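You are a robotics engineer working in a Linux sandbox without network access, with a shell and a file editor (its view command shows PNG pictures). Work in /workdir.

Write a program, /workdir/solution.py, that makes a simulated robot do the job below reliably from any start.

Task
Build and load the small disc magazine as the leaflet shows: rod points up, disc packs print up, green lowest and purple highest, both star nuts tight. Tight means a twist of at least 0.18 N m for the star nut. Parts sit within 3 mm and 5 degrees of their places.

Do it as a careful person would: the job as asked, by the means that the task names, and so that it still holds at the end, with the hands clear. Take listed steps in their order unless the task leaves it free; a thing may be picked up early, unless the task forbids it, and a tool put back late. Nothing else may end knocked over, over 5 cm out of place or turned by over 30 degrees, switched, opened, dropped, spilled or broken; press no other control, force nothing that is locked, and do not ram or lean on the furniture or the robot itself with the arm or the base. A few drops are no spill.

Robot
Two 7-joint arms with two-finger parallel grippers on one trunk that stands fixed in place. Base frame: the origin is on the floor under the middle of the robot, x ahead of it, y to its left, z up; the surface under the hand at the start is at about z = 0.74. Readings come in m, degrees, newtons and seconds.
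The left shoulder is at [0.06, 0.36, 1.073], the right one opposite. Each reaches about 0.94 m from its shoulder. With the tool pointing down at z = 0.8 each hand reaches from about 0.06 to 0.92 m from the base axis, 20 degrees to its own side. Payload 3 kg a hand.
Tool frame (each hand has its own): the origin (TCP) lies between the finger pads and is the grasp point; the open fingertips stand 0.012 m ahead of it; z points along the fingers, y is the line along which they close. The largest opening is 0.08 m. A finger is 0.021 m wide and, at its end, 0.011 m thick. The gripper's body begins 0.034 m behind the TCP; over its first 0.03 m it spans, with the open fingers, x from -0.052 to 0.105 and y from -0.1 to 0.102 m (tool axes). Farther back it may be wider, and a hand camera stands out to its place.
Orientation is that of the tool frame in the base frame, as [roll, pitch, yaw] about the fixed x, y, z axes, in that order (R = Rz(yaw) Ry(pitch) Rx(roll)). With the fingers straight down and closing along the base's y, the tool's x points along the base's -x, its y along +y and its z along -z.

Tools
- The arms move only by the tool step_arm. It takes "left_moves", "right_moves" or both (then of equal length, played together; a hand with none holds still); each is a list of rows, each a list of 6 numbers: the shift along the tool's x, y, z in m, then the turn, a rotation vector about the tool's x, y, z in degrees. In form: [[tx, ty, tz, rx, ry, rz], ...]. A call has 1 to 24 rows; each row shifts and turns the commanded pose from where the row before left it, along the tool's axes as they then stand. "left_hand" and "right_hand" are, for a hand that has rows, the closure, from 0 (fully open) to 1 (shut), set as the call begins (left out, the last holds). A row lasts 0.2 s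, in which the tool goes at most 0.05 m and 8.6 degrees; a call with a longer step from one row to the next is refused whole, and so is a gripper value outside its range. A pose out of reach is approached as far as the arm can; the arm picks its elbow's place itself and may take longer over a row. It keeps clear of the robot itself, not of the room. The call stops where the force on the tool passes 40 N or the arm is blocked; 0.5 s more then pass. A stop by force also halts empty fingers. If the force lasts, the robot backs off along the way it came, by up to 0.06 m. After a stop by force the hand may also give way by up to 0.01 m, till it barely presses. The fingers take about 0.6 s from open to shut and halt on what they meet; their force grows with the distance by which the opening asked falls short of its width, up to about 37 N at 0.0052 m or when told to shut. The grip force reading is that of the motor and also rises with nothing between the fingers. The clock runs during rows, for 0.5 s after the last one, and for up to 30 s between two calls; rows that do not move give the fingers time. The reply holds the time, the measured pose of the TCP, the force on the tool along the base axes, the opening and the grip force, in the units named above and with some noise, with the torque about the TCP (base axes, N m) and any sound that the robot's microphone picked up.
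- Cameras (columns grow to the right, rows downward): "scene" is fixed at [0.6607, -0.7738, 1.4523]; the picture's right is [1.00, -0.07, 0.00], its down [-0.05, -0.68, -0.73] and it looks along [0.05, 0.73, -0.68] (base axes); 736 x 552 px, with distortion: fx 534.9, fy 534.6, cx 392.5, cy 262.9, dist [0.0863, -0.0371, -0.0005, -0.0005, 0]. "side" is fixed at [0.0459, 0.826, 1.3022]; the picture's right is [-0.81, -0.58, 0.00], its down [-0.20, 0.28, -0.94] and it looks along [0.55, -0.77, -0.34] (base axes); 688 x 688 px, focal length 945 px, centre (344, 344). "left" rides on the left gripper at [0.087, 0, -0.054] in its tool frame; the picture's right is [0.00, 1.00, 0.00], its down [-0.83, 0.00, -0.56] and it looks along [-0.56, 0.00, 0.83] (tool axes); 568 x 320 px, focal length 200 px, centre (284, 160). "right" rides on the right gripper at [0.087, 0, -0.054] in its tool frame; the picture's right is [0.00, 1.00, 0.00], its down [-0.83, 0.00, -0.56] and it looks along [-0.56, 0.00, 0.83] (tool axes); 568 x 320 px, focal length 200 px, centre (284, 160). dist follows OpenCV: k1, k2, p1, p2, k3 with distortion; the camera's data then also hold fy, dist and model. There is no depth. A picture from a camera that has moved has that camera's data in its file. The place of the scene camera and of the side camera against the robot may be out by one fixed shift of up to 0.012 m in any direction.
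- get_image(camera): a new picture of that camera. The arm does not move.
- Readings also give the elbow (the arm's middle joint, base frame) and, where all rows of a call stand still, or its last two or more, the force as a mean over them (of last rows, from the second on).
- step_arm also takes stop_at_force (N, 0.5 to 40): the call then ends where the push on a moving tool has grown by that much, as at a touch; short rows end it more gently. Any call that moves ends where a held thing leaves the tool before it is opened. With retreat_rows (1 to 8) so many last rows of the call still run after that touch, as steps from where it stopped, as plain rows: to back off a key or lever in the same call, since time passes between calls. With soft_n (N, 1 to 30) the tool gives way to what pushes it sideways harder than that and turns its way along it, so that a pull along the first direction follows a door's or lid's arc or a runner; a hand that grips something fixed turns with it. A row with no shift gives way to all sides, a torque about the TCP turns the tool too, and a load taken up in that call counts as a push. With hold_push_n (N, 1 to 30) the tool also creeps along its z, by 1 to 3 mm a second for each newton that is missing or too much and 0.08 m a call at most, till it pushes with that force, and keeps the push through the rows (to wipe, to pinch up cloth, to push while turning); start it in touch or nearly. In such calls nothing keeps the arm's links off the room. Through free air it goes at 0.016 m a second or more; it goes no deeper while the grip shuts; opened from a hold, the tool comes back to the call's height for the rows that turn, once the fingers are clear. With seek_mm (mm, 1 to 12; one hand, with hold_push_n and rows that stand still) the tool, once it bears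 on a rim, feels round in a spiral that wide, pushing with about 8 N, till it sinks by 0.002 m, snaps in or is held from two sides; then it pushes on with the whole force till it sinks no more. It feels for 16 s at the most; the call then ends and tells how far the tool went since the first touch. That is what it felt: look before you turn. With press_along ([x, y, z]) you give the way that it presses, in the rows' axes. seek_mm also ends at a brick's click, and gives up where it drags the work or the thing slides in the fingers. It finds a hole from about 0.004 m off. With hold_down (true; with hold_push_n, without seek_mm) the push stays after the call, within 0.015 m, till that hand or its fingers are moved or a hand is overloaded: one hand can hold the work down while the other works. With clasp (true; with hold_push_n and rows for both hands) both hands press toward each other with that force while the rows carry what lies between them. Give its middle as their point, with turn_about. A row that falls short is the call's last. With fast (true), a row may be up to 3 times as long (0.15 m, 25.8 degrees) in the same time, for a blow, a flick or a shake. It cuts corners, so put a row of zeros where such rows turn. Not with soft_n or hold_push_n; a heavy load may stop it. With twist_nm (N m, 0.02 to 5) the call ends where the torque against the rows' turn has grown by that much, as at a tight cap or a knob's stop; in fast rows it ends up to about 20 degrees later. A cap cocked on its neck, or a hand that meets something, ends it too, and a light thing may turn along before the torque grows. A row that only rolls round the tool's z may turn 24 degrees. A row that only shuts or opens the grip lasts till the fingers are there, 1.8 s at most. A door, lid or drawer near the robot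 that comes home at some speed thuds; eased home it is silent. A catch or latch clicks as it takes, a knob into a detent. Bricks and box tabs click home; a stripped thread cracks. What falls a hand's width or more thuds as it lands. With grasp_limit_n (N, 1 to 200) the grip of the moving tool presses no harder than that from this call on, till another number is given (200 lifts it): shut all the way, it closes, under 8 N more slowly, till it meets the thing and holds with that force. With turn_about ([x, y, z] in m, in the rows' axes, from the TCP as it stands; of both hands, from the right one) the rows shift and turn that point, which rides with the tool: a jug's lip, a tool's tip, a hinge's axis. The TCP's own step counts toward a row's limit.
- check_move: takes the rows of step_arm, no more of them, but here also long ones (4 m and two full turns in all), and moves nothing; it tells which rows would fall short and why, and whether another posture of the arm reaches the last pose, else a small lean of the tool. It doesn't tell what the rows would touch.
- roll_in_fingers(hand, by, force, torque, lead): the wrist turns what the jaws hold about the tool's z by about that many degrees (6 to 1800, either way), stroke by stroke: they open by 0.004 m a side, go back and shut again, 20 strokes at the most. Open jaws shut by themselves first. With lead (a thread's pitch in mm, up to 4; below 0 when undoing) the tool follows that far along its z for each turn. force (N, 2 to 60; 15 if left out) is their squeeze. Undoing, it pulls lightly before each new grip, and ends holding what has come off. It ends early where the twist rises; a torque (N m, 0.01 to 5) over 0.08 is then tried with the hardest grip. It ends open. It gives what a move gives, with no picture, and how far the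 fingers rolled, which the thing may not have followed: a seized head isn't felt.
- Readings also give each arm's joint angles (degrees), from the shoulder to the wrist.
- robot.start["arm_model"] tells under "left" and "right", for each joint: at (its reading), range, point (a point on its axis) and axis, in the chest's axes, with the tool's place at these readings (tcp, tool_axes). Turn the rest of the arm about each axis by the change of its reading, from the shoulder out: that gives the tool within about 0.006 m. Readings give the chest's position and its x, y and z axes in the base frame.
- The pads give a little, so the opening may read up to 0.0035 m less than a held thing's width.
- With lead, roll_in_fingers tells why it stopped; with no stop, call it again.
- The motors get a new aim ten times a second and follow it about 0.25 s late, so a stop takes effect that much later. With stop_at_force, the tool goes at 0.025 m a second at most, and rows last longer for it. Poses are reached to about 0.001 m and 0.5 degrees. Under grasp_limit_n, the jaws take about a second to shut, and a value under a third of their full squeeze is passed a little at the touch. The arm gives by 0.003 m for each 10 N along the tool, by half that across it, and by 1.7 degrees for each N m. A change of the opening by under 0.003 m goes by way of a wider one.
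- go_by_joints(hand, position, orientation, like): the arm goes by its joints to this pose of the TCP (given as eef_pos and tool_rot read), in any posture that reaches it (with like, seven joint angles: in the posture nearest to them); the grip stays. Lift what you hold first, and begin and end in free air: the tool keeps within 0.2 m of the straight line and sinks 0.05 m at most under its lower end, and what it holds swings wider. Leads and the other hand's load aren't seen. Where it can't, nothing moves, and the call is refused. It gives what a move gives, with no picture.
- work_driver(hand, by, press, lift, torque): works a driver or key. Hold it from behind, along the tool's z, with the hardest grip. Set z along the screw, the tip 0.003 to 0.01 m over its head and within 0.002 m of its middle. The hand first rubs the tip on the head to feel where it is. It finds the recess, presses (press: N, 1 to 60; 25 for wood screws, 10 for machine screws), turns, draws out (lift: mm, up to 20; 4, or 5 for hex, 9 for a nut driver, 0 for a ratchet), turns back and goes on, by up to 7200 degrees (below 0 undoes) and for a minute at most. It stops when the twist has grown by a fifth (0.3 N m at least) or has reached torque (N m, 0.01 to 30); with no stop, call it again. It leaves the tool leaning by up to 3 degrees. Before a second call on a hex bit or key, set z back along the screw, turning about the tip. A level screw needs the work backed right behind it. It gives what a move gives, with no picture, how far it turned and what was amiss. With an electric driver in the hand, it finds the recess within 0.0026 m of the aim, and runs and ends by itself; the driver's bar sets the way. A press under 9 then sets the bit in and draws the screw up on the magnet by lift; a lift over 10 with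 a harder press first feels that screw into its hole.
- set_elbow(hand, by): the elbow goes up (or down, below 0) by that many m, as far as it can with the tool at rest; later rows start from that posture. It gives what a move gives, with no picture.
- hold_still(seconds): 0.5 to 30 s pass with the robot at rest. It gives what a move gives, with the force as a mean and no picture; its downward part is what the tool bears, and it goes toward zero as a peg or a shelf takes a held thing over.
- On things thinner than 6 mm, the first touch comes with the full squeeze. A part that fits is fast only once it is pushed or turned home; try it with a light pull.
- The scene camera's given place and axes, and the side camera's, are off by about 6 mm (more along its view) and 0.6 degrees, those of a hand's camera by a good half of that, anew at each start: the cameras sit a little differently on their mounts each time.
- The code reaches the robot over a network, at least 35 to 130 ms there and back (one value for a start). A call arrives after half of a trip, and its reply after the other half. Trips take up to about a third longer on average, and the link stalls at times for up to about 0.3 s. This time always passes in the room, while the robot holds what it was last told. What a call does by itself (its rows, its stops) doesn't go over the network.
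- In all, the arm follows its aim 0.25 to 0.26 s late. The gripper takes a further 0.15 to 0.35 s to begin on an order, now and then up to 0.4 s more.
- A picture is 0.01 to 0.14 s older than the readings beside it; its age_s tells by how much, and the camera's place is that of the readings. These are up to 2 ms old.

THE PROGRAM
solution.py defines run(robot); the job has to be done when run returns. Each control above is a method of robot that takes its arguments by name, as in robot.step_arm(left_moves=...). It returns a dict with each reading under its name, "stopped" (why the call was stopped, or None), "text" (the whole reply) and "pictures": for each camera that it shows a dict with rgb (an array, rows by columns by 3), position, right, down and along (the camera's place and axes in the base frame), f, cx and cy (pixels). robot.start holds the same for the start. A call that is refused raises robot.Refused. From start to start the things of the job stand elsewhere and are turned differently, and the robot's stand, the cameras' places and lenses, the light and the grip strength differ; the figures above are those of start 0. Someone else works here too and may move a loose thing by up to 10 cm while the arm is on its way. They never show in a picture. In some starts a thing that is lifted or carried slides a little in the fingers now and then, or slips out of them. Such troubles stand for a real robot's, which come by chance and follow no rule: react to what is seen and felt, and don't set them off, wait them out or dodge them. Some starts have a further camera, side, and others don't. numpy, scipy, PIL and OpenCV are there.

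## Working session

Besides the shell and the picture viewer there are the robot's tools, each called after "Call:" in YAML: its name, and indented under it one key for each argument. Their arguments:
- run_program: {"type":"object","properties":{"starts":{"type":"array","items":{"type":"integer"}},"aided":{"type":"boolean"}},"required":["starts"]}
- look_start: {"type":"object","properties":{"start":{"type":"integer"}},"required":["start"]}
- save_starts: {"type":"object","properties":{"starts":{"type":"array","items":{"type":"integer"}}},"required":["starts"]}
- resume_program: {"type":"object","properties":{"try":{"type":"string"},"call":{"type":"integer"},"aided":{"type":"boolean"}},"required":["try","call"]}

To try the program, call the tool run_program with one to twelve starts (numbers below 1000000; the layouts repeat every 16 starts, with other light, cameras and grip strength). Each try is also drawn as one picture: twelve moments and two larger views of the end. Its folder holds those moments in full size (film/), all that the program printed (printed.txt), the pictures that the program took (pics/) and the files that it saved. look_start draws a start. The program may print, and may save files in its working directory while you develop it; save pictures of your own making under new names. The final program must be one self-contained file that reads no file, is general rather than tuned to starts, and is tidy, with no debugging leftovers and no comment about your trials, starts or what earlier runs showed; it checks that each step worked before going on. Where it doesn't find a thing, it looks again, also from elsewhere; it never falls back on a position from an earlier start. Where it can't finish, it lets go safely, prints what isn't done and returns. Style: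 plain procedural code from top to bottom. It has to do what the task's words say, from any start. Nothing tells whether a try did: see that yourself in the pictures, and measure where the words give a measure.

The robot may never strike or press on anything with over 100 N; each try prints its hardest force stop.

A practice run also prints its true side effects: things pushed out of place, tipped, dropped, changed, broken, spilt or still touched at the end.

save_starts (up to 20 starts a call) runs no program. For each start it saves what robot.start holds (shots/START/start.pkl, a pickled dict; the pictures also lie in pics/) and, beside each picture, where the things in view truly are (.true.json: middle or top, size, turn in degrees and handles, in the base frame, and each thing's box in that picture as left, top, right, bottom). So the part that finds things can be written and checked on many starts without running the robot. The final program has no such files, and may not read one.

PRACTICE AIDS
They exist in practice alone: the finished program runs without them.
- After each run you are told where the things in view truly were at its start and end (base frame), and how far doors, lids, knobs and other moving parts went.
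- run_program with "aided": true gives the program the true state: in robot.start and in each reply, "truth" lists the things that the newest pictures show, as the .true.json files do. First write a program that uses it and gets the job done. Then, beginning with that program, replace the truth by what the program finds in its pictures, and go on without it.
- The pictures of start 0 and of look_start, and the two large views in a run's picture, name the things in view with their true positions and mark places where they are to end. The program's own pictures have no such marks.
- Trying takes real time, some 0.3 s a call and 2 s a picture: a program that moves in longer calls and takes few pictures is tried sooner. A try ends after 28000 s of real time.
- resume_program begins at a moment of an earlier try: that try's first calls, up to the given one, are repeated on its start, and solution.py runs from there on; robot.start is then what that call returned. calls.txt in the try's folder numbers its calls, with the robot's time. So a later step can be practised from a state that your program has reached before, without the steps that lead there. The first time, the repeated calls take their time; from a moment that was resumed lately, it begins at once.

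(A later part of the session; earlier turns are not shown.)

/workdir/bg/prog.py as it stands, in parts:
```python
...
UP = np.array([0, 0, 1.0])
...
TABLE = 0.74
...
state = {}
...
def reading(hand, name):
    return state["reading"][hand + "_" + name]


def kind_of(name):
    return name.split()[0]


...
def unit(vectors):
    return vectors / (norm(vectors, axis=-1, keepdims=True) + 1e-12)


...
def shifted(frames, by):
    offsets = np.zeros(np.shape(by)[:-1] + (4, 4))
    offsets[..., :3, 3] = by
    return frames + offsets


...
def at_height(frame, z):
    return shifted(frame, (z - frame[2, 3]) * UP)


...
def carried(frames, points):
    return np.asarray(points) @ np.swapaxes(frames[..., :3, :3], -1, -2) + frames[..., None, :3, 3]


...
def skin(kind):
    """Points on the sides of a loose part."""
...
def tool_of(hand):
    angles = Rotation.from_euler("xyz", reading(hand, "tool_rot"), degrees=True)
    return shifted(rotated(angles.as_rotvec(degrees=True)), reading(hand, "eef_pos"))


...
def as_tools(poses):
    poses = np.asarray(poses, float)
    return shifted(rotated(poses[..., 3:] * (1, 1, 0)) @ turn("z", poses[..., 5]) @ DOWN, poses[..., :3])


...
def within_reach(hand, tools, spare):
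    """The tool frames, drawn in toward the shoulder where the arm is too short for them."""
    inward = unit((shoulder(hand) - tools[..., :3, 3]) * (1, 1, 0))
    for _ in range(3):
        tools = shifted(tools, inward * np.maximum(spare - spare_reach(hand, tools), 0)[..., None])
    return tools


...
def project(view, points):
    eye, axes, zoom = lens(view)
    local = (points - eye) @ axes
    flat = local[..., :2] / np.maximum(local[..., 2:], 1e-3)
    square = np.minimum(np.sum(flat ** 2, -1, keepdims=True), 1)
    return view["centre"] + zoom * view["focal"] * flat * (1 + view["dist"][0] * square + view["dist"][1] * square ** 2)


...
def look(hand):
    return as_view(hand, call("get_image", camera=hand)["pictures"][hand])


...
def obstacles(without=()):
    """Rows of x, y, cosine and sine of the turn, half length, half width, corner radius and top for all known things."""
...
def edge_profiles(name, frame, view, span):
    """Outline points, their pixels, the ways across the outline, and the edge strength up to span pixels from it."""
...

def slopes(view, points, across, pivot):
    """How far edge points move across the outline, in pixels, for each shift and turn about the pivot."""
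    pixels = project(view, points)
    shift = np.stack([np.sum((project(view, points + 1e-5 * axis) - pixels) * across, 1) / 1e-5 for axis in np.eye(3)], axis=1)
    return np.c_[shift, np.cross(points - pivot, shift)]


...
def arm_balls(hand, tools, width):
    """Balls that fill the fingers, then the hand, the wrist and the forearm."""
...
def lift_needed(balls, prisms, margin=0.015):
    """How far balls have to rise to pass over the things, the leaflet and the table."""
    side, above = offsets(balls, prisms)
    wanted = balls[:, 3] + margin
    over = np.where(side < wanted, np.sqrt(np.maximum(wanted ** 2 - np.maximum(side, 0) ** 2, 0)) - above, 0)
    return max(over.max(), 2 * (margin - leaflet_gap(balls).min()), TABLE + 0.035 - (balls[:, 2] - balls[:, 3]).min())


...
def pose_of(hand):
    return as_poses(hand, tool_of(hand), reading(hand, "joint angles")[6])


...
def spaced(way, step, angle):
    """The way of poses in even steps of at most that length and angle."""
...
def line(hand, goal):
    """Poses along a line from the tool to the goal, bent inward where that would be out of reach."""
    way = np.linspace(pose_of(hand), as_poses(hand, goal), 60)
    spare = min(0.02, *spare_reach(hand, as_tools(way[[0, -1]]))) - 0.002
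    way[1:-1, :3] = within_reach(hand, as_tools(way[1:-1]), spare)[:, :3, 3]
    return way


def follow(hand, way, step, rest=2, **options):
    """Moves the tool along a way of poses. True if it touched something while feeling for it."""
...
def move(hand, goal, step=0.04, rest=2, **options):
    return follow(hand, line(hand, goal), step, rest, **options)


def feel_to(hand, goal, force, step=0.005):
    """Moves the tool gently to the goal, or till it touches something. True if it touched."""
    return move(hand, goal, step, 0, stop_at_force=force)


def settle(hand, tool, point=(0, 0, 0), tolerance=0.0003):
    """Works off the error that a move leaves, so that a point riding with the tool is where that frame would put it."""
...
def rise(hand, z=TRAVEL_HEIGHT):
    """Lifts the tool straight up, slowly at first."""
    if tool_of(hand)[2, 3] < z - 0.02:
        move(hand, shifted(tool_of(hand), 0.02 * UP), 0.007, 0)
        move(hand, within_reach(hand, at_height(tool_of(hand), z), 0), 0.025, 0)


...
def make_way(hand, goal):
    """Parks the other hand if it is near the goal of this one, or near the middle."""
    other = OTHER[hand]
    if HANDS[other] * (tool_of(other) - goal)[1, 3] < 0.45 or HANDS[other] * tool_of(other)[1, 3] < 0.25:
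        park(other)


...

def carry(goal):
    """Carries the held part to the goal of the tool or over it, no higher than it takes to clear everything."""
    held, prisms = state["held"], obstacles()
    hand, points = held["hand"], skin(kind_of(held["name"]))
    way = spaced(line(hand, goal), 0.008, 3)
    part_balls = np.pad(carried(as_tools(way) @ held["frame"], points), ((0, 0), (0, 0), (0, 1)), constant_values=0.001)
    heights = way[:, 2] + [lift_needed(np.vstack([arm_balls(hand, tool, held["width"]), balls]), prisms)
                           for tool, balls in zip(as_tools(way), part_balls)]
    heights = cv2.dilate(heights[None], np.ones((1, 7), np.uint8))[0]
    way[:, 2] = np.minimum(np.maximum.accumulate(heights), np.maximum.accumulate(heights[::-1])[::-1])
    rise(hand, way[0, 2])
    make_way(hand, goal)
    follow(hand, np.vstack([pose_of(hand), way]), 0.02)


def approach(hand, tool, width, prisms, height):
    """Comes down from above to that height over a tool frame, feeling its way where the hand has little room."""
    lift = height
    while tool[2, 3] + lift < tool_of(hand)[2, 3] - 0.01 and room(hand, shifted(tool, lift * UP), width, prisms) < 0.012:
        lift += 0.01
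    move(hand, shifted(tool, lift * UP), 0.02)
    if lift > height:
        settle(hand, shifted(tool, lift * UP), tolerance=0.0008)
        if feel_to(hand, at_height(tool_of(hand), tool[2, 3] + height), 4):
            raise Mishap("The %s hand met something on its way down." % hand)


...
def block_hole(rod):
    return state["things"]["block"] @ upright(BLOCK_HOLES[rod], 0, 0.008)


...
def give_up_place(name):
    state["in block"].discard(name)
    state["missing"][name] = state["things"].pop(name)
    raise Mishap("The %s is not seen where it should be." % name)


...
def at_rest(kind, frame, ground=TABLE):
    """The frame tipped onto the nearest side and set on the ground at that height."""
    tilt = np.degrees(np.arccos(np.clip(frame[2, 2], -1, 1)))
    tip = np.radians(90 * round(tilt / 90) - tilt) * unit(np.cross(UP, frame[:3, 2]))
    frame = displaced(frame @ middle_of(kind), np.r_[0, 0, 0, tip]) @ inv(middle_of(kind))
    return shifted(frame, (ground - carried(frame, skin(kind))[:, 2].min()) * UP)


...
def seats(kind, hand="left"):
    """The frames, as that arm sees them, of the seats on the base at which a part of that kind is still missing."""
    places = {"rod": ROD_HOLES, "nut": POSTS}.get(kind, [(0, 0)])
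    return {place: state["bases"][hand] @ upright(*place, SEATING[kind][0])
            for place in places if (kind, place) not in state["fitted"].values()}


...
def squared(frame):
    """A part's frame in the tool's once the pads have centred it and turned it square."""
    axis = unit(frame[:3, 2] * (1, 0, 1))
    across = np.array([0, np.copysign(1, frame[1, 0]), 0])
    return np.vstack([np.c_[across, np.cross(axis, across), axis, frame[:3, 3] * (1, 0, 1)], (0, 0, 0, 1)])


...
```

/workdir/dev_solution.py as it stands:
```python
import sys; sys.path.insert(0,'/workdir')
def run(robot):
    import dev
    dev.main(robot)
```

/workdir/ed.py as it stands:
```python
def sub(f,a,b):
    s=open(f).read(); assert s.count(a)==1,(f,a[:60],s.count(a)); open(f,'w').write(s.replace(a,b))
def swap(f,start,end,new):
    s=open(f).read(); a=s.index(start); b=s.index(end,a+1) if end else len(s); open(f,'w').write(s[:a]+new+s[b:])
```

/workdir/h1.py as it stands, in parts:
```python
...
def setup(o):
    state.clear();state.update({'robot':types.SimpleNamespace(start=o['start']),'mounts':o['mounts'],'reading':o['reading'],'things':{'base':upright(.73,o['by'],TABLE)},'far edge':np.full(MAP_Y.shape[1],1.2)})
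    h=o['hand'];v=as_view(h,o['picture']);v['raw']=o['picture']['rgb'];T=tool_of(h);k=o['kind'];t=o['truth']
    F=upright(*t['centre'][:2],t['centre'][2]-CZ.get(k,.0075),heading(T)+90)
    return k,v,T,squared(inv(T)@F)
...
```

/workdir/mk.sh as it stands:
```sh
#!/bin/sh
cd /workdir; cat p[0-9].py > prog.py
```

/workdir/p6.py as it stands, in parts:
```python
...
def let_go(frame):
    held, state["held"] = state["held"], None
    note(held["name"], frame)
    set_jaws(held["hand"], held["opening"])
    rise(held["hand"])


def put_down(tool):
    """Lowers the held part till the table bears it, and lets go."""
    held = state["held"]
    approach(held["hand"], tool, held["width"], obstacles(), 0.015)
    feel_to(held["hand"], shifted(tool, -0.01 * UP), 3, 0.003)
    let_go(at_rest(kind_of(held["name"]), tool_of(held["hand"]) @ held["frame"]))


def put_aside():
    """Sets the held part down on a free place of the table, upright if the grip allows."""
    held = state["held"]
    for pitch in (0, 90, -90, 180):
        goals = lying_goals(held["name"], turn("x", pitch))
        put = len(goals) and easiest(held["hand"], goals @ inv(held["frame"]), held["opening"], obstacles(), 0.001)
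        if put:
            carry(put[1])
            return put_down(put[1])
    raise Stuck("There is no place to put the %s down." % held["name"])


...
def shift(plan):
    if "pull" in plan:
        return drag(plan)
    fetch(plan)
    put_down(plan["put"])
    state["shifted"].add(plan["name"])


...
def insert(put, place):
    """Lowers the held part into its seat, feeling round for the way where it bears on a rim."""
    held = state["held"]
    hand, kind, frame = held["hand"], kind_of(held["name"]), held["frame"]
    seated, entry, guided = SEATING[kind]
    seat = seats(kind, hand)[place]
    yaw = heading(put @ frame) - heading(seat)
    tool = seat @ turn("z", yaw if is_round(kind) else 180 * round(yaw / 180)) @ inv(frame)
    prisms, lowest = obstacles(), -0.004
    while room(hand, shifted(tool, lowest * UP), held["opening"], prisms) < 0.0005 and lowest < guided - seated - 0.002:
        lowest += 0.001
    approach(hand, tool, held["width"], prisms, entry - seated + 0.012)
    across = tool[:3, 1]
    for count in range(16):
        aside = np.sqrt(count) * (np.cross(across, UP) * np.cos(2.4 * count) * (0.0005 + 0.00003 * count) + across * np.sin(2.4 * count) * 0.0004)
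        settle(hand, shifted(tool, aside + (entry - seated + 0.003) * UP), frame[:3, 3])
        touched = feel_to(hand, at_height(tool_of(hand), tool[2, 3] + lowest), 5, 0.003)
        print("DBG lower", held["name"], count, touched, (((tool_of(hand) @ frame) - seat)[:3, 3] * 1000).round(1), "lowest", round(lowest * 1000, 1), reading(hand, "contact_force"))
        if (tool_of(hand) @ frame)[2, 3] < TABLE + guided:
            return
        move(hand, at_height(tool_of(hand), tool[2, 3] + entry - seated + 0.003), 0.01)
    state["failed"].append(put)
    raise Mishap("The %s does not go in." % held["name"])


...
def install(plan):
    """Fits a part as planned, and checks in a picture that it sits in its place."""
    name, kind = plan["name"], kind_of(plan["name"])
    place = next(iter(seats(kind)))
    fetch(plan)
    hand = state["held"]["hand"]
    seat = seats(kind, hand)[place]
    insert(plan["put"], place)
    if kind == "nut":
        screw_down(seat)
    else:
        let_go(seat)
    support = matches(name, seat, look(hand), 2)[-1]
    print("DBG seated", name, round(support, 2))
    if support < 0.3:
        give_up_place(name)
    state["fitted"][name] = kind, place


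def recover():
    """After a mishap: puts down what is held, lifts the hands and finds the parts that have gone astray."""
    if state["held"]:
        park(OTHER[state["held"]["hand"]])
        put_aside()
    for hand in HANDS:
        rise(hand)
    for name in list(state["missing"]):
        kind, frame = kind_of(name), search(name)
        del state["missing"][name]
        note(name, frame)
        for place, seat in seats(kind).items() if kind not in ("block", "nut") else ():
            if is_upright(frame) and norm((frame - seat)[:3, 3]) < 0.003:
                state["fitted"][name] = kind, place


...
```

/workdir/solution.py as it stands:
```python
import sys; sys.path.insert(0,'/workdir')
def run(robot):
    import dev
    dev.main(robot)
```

```bash
cd /workdir && cat > /tmp/e1.py <<'EOF'
from ed import *
sub('p2.py','''def slopes(view, points, across, pivot):''','''def level_evidence(name, frame, view):
    """How strong the edges are at those parts of the outline that tell a part's height."""
    profiles = edge_profiles(name, frame, view, 1)
    if profiles is None:
        return 0.0
    points, _, across, strength = profiles
    weights = np.sum(unit(project(view, carried(shifted(frame, -0.001 * UP), points)) - profiles[1]) * across, 1) ** 2
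    return weights @ np.sqrt(np.clip(strength.max(1), 0, 20)) / max(weights.sum(), 1)


def slopes(view, points, across, pivot):''')
swap('p3.py','def carry(goal):','def approach(','''def check_slide():
    """Looks whether the held part has slid down in the fingers, and notes how it is held now."""
    held = state["held"]
    tool, view = tool_of(held["hand"]), look(held["hand"])
    frames = shifted(tool @ held["frame"], np.outer(np.arange(0.001, -0.025, -0.001), UP))
    evidence = np.array([level_evidence(held["name"], frame, view) for frame in frames])
    print("DBG slide", held["name"], evidence.argmax() - 1, evidence.max().round(2), evidence[:5].max().round(2))
    if evidence.max() > max(1.8, 1.2 * evidence[:5].max()):
        held["frame"] = squared(inv(tool) @ frames[evidence.argmax()])


def clear_way(goal):
    """Poses that take the held part to the goal of the tool or over it, no higher than it takes to clear everything."""
    held, prisms = state["held"], obstacles()
    hand, points = held["hand"], skin(kind_of(held["name"]))
    way = spaced(line(hand, goal), 0.008, 3)
    part_balls = np.pad(carried(as_tools(way) @ held["frame"], points), ((0, 0), (0, 0), (0, 1)), constant_values=0.006)
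    heights = way[:, 2] + [lift_needed(np.vstack([arm_balls(hand, tool, held["width"]), balls]), prisms)
                           for tool, balls in zip(as_tools(way), part_balls)]
    heights = cv2.dilate(heights[None], np.ones((1, 7), np.uint8))[0]
    way[:, 2] = np.minimum(np.maximum.accumulate(heights), np.maximum.accumulate(heights[::-1])[::-1])
    return way


def carry(goal):
    """Lifts the held part and carries it over the goal of the tool, watching how it lies in the fingers."""
    hand = state["held"]["hand"]
    rise(hand, clear_way(goal)[0, 2])
    make_way(hand, goal)
    check_slide()
    follow(hand, np.vstack([pose_of(hand), clear_way(goal)]), 0.02)
    check_slide()


''')
sub('p3.py','''        move(hand, within_reach(hand, at_height(tool_of(hand), z), 0), 0.025, 0)''','''        move(hand, within_reach(hand, at_height(tool_of(hand), z), 0), 0.025, 1)''')
EOF
python /tmp/e1.py && ./mk.sh && cat > h3.py <<'EOF'
from h1 import *
import prog
prog.print=lambda *a:None
for kind in sys.argv[1:]:
  for true_slide in (0,.005,.009,.015):
    res=[]
    for o in [o for o in H if o['kind']==kind and o['truth']['tilt']<2]:
        k,v,T,held=setup(o);prog.look=lambda h:v
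        h0=inv(T)@shifted(T@held,true_slide*UP)
        state['held']=dict(hand=o['hand'],name=k,frame=h0);prog.check_slide()
        res.append(round(((T@state['held']['frame'])[2,3]-(T@held)[2,3])*1000))
    print(kind,true_slide,dict(zip(*[x.tolist() for x in np.unique(res,return_counts=True)])))
EOF
python h3.py rod cylinder plate green red purple ring nut
```

```text
rod 0 {0: 102}
rod 0.005 {-2: 1, -1: 21, 0: 36, 1: 5, 5: 39}
rod 0.009 {-2: 1, -1: 22, 0: 47, 1: 7, 2: 4, 3: 1, 5: 1, 9: 19}
rod 0.015 {-2: 1, -1: 22, 0: 51, 1: 7, 2: 4, 3: 1, 5: 1, 15: 15}
cylinder 0 {0: 30}
cylinder 0.005 {-3: 3, -2: 11, -1: 10, 5: 6}
cylinder 0.009 {-3: 3, -2: 11, -1: 11, 0: 3, 9: 2}
cylinder 0.015 {-3: 3, -2: 11, -1: 11, 0: 3, 15: 2}
plate 0 {0: 28}
plate 0.005 {-1: 7, 0: 20, 1: 1}
plate 0.009 {-1: 7, 0: 20, 1: 1}
plate 0.015 {-1: 7, 0: 20, 1: 1}
green 0 {0: 22}
green 0.005 {-1: 7, 0: 14, 5: 1}
green 0.009 {-1: 7, 0: 14, 1: 1}
green 0.015 {-1: 7, 0: 14, 1: 1}
red 0 {0: 22}
red 0.005 {-2: 1, -1: 2, 0: 16, 1: 2, 5: 1}
red 0.009 {-2: 1, -1: 2, 0: 16, 1: 3}
red 0.015 {-2: 1, -1: 2, 0: 16, 1: 3}
purple 0 {0: 20}
purple 0.005 {-1: 7, 0: 13}
purple 0.009 {-1: 7, 0: 13}
purple 0.015 {-1: 7, 0: 13}
ring 0 {0: 18}
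ring 0.005 {0: 13, 1: 2, 5: 3}
ring 0.009 {0: 15, 1: 3}
ring 0.015 {0: 15, 1: 3}
nut 0 {0: 32}
nut 0.005 {-1: 6, 0: 22, 1: 3, 5: 1}
nut 0.009 {-1: 6, 0: 22, 1: 4}
nut 0.015 {-1: 6, 0: 22, 1: 4}
```

```bash
cd /workdir && cat > /tmp/e2.py <<'EOF'
from ed import *
swap('p6.py','def put_down(tool):','def put_aside():','''def put_down():
    """Lowers the held part till the table bears it, and lets go."""
    held = state["held"]
    hand, kind = held["hand"], kind_of(held["name"])
    drop = carried(tool_of(hand) @ held["frame"], skin(kind))[:, 2].min() - TABLE
    feel_to(hand, shifted(tool_of(hand), -(drop + 0.01) * UP), 3, 0.003)
    let_go(at_rest(kind, tool_of(hand) @ held["frame"]))


''')
sub('p6.py','return put_down(put[1])','return put_down()')
sub('p6.py','put_down(plan["put"])','put_down()')
swap('p6.py','    approach(hand, tool, held["width"], prisms, entry - seated + 0.012)','    state["failed"].append(put)','''    move(hand, at_height(tool, tool_of(hand)[2, 3]), 0.02)
    across = tool[:3, 1]
    for count in range(16):
        aside = np.sqrt(count) * (np.cross(across, UP) * np.cos(2.4 * count) * (0.0005 + 0.00003 * count) + across * np.sin(2.4 * count) * 0.0004)
        for level in tool[2, 3] + np.array([entry - seated + 0.003, lowest]):
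            settle(hand, at_height(shifted(tool, aside), tool_of(hand)[2, 3]), frame[:3, 3])
            if tool_of(hand)[2, 3] > level and feel_to(hand, at_height(tool_of(hand), level), 5, 0.003):
                break
        print("DBG lower", held["name"], count, (((tool_of(hand) @ frame) - seat)[:3, 3] * 1000).round(1), "lowest", round(lowest * 1000, 1), reading(hand, "contact_force"))
        if (tool_of(hand) @ frame)[2, 3] < TABLE + guided:
            return
        move(hand, shifted(tool_of(hand), 0.004 * UP), 0.01)
''')
sub('p6.py','if support < 0.3:\n        give_up_place(name)\n    state["fitted"]','if support < 0.33:\n        give_up_place(name)\n    state["fitted"]')
sub('p6.py','''        for place, seat in seats(kind).items() if kind not in ("block", "nut") else ():''','''        if kind == "rod" and norm(frame - block_hole(name)) < 0.003:
            state["in block"].add(name)
        for place, seat in seats(kind).items() if kind not in ("block", "nut") else ():''')
EOF
python /tmp/e2.py && ./mk.sh && grep -n "approach(" p*.py && cat runs/020_start48/dbg.txt | head -80; tail -30 v/r2.txt | cut -c1-150
```

```text
p3.py:211:def approach(hand, tool, width, prisms, height):
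p6.py:30:    approach(hand, shifted(state["things"][name] @ grip, over), opening, obstacles([name]), 0)
p6.py:107:    approach(hand, tool, plan["opening"], obstacles([name]), 0.03)
prog.py:729:def approach(hand, tool, width, prisms, height):
prog.py:1367:    approach(hand, shifted(state["things"][name] @ grip, over), opening, obstacles([name]), 0)
prog.py:1444:    approach(hand, tool, plan["opening"], obstacles([name]), 0.03)
prog_v1.py:717:def approach(hand, tool, width, prisms, height):
prog_v1.py:749:    if not approach(hand, tool, width + 2 * GAP, obstacles([name]), 0.035):
prog_v1.py:812:    approach(hand, tool, width, obstacles(), 0.015)
prog_v1.py:904:    if not approach(hand, tool, width, prisms, entry - seated + 0.008):
[23] DBG base left [ 0.7295 -0.0299  0.74  ] 0.0 [0.8, 0.85, 0.87, 0.74, 0.87, 0.87, 0.91, 0.88] [-2.7  1.2 11.3  7.8 -0.1  3.   0.5]
[36] DBG base right [ 0.7299 -0.0306  0.74  ] -0.08 [0.79, 0.88, 0.89, 0.75, 0.87, 0.88, 0.9, 0.87] [ -2.    1.6   6.6   1.3 -11.5   7.   -4.8]
[36] DBG plan cylinder left 2.55 [  0.653   0.129   0.79    0.     -0.    -65.   ] [   0.73    -0.03     0.803    0.      -0.    -114.997] False t 65.3
[39] DBG measure cylinder [-0.5  1. ] 0.99
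[42] DBG measure cylinder [-0.1  0.2] 0.91
[50] DBG grip cylinder left 0.0064 [-0.2  0.  50.5] [0.3, 0.7, 0.6]
[60] DBG lower cylinder 0 False [0.2 0.3 1.2] lowest 0.0 [3.3, 0.2, 0.4]
[64] DBG seated cylinder 0.68
[64] DBG plan plate left 2.67 [  0.643   0.06    0.757   0.     -0.    -60.   ] [   0.73    -0.03     0.805    0.      -0.    -114.997] False t 119.9
[66] DBG measure plate [-0.3 -0.2] 1.0
[69] DBG measure plate [-0.1  0.5] 0.8
[76] DBG grip plate left 0.0489 [ 0.3  0.  17. ] [-0.3, 0.6, 0.3]
[83] DBG lower plate 0 True [ 0.8 -0.2 -0.3] lowest -3.0 [0.5, 0.9, 0.1]
[87] DBG seated plate 0.62
[87] DBG plan nut 1 right 3.25 [ 0.747 -0.152  0.758  0.    -0.    85.   ] [ 0.615  0.165  0.759  0.    -0.    90.   ] False t 155.4
[90] DBG measure nut 1 [0.1 0.6] 1.0
[94] DBG measure nut 1 [-0.5 -0.8] 0.85
[99] DBG grip nut 1 right 0.0283 [ 0.1 -0.  18.6] [0.2, 0.8, 0.9]
[107] DBG plan nut 2 right 1.22 [  0.86   -0.068   0.757  10.    -17.321  30.   ] [ 0.597 -0.038  0.757 18.794 -6.84  70.   ] False t 192.0
[109] DBG measure nut 2 [-0.9  0.2] 0.96
[112] DBG measure nut 2 [0.5 0.2] 0.9
[117] DBG grip nut 2 right 0.0285 [-2.2  0.  19.4] [0.6, 0.1, -0.1]
[125] DBG plan rod 4 left 3.25 [  0.794   0.247   0.838   0.     -0.    -53.163] [  0.748  -0.004   0.841   0.     -0.    -74.997] False t 228.1
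[128] DBG measure rod 4 [ 0.2 -0. ] 0.98
[131] DBG measure rod 4 [ 0.2 -0. ] 0.95
[137] DBG grip rod 4 left 0.0089 [ 0.2 -0.  90.6] [0.6, 0.0, -0.5]
[145] DBG lower rod 4 0 True [ 0.3  0.3 -0. ] lowest -4.0 [0.9, 1.0, 0.0]
[149] DBG seated rod 4 0.68
[149] DBG plan rod 3 left 2.8 [   0.822    0.21     0.84    14.619   -3.36  -102.943] [   0.748   -0.055    0.843    6.34   -13.594 -154.997] False t 265.4
[151] DBG measure rod 3 [-0.2  0. ] 0.91
[154] DBG measure rod 3 [-0.   0.2] 0.93
[160] DBG grip rod 3 left 0.0089 [-23.8  -0.   89.6] [0.0, 0.0, 0.7]
[170] DBG lower rod 3 0 True [-0.   0.  -0.1] lowest -4.0 [1.1, -0.3, 0.8]
[174] DBG seated rod 3 0.57
[174] DBG plan rod 2 left 2.96 [  0.849   0.174   0.84   -3.9    -9.208 -22.953] [   0.712   -0.004    0.843   -7.071    7.071 -134.997] False t 301.4
[176] DBG measure rod 2 [ 0.2 -0.2] 0.82
[179] DBG measure rod 2 [-0.3  0.3] 0.88
[183] DBG grip rod 2 left 0.0091 [15.7  0.  89.8] [-0.2, -0.3, 1.1]
[194] DBG lower rod 2 0 True [ 0.6 -0.  18.2] lowest -4.0 [0.5, 0.5, 0.8]
[196] DBG lower rod 2 1 True [0.9 0.1 0. ] lowest -4.0 [0.0, 0.4, 0.2]
[200] DBG seated rod 2 0.37
[200] DBG plan rod 1 left 2.42 [  0.877   0.137   0.841  -6.174 -19.023 -17.982] [  0.712  -0.055   0.844  -8.451 -18.127 -24.997] False t 342.1
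[202] DBG measure rod 1 [ 0.2 -0.2] 0.92
[205] DBG measure rod 1 [ 0.2 -0. ] 0.92
[209] DBG grip rod 1 left 0.0094 [31.9 -0.  87.5] [0.5, -0.7, 0.4]
[219] DBG lower rod 1 0 True [-0.   0.1 -0.1] lowest -4.0 [0.2, 0.3, -0.3]
[223] DBG seated rod 1 0.76
[223] DBG plan green right 2.44 [ 0.66  -0.192  0.758  0.    -0.    60.   ] [ 0.73  -0.03   0.822  0.    -0.    75.003] False t 377.6
[226] DBG measure green [-0.4  0.2] 1.0
[229] DBG measure green [ 0.1 -0.1] 1.0
[235] DBG grip green right 0.0484 [ 0.5  0.  17.7] [0.1, -0.5, -0.9]
[245] DBG lower green 0 False [-0.2 -1.2  6. ] lowest 5.0 [-0.3, -0.6, -1.2]
[249] DBG seated green 0.53
[249] DBG plan red right 3.25 [ 0.787 -0.256  0.758  0.    -0.    55.   ] [ 0.73  -0.03   0.834  0.    -0.    80.003] False t 418.9
[251] DBG measure red [-0.6 -0.3] 1.0
[254] DBG measure red [-0.1 -0.4] 1.0
[262] DBG grip red right 0.0482 [ 0.3 -0.  17.6] [0.8, -0.6, 1.1]
[269] DBG lower red 0 True [ 0.5 -0.2  0.2] lowest -4.0 [-0.6, 0.1, 0.1]
[273] DBG seated red 0.73
[273] DBG plan purple right 3.25 [ 0.693 -0.297  0.758  0.    -0.    50.   ] [ 0.73  -0.03   0.848  0.    -0.    80.003] False t 454.7
[275] DBG measure purple [ 0.1 -0.2] 1.0
[278] DBG measure purple [-0.5 -0.4] 1.0
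[286] DBG grip purple right 0.0481 [-0.8 -0.  18.7] [0.3, -1.0, 0.5]
[295] DBG lower purple 0 False [ 0.5 -0.1 -0.5] lowest -4.0 [-0.6, -0.4, 4.2]
[299] DBG seated purple 0.75
[299] DBG plan ring right 3.22 [  0.756  -0.41    0.754   0.     -0.    -19.627] [ 0.73  -0.03   0.86   0.    -0.    90.003] False t 491.4
[301] DBG measure ring [0.1 0.3] 1.0
[304] DBG measure ring [0.2 0. ] 1.0
[310] DBG grip ring right 0.0577 [-0.2 -0.  14.7] [-0.3, -0.3, -0.6]
[320] DBG lower ring 0 True [ 0.9  0.3 14.5] lowest -4.0 [0.2, 0.1, -0.7]
[323] DBG lower ring 1 True [-0.6 -0.   8.3] lowest -4.0 [0.4, -0.5, -0.8]
[327] DBG lower ring 2 True [ 1.3  0.8 15.8] lowest -4.0 [-0.1, 1.0, -1.9]
[334] DBG lower ring 3 True [-0.6 -0.1  9.6] lowest -4.0 [0.2, 0.2, -0.9]
[341] DBG lower ring 4 True [-0.1 -0.6  0.2] lowest -4.0 [-0.1, 0.0, 0.7]
[345] DBG seated ring 0.99
[345] DBG plan nut 1 right 3.25 [ 0.615  0.165  0.76   0.    -0.    90.1  ] [ 0.73  -0.082  0.881  0.    -0.    70.003] False t 556.5
[347] DBG measure nut 1 [-0.1  0.7] 0.9
[350] DBG measure nut 1 [-0.1 -0.5] 0.81
[359] DBG grip nut 1 right 0.0284 [ 0.1 -0.  19.1] [-0.1, -0.6, -0.9]
[369] DBG lower nut 1 0 True [-0.2 -0.5  6.6] lowest -4.0 [0.4, 0.3, -0.2]
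0 23 SHIFT cylinder:l e2.4 l15 y-30>l15 y-50 to [0.62 0.33]; SHIFT green:r e2.9 l15 y26>l15 y49 to [ 0.75 -0.36]; SHIFT nut 1:r e3.0 l10 y10>l10 y49 t
1 41 SHIFT plate:l e2.5 l25 y-32>l25 y-70 to [0.62 0.02]; SHIFT ring:r e2.5 l0 y8>l0 y60 to [ 0.65 -0.19]; SHIFT nut 1:r e3.2 l0 y37>l0 y70 to [ 0.68 
2 8 SHIFT nut 1:r e3.0 l10 y55>l10 y70 to [ 0.62 -0.12]
3 10 SHIFT green:r e2.3 l25 y6>l25 y49 to [ 0.62 -0.33]; SHIFT nut 1:l e2.8 l10 y-31>l10 y-90 to [ 0.62 -0.19]
4 34 STUCK There is no way to take the plate.
5 11 SHIFT nut 1:l e3.0 l0 y-9>l0 y-50 to [0.62 0.3 ]; SHIFT nut 2:l e2.3 l20 y-21>l20 y-90 to [ 0.62 -0.18]
6 27 SHIFT plate:r e2.0 l25 y44>l25 y90 to [0.65 0.21]; SHIFT nut 1:r e2.6 l20 y-7>l20 y90 to [0.63 0.21]; SHIFT nut 2:r e3.0 l10 y30>l10 y90 to [0.62
7 11 rod 1:l e1.4 l35 y-36>l35 y-75
8 11 SHIFT nut 2:r e2.0 l40 y157>l40 y30 to [ 0.68 -0.48]
9 61 SHIFT cylinder:l e3.2 l0 y-51>l0 y-70 to [0.62 0.12]; SHIFT plate:l e3.2 l0 y-59>l0 y-70 to [0.62 0.14]; DRAG ring 0 [-0.   -0.09  0.  ] [ 2. -6.
10 7 SHIFT green:r e2.3 l5 y176>l5 y50 to [ 0.78 -0.27]
11 15 SHIFT cylinder:l e2.5 l30 y-23>l30 y-90 to [ 0.6  -0.18]
12 22 SHIFT cylinder:l e2.4 l35 y-1>l35 y-90 to [ 0.62 -0.2 ]; SHIFT nut 2:r e2.7 l20 y19>l20 y70 to [ 0.6  -0.06]
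13 25 SHIFT cylinder:l e2.4 l35 y-20>l35 y-90 to [ 0.62 -0.18]; SHIFT red:r e1.6 l35 y176>l35 y70 to [ 0.61 -0.18]; SHIFT nut 2:r e3.2 l0 y15>l0 y90 t
14 108 SHIFT rod 4:l e2.9 l15 y-47>l15 y-50 to [0.65 0.29]; SHIFT rod 3:l e3.1 l5 y-37>l5 y-90 to [ 0.62 -0.15]; SHIFT cylinder:l e1.4 l25 y-4>l25 y-7
15 7 SHIFT nut 2:r e3.2 l0 y60>l0 y70 to [ 0.62 -0.12]
16 29 SHIFT plate:l e0.8 l20 y-190>l20 y-50 to [0.63 0.3 ]; DRAG green 0.08 [-0.   -0.09  0.  ] [-12. -29. 150.]; SHIFT green:r e2.3 l25 y27>l25 y90 t
```

```bash
cd /workdir && echo '{"default": {}}' > modes.json && cmp solution.py dev_solution.py && python -c "import prog"
```

```text
(no output)
```

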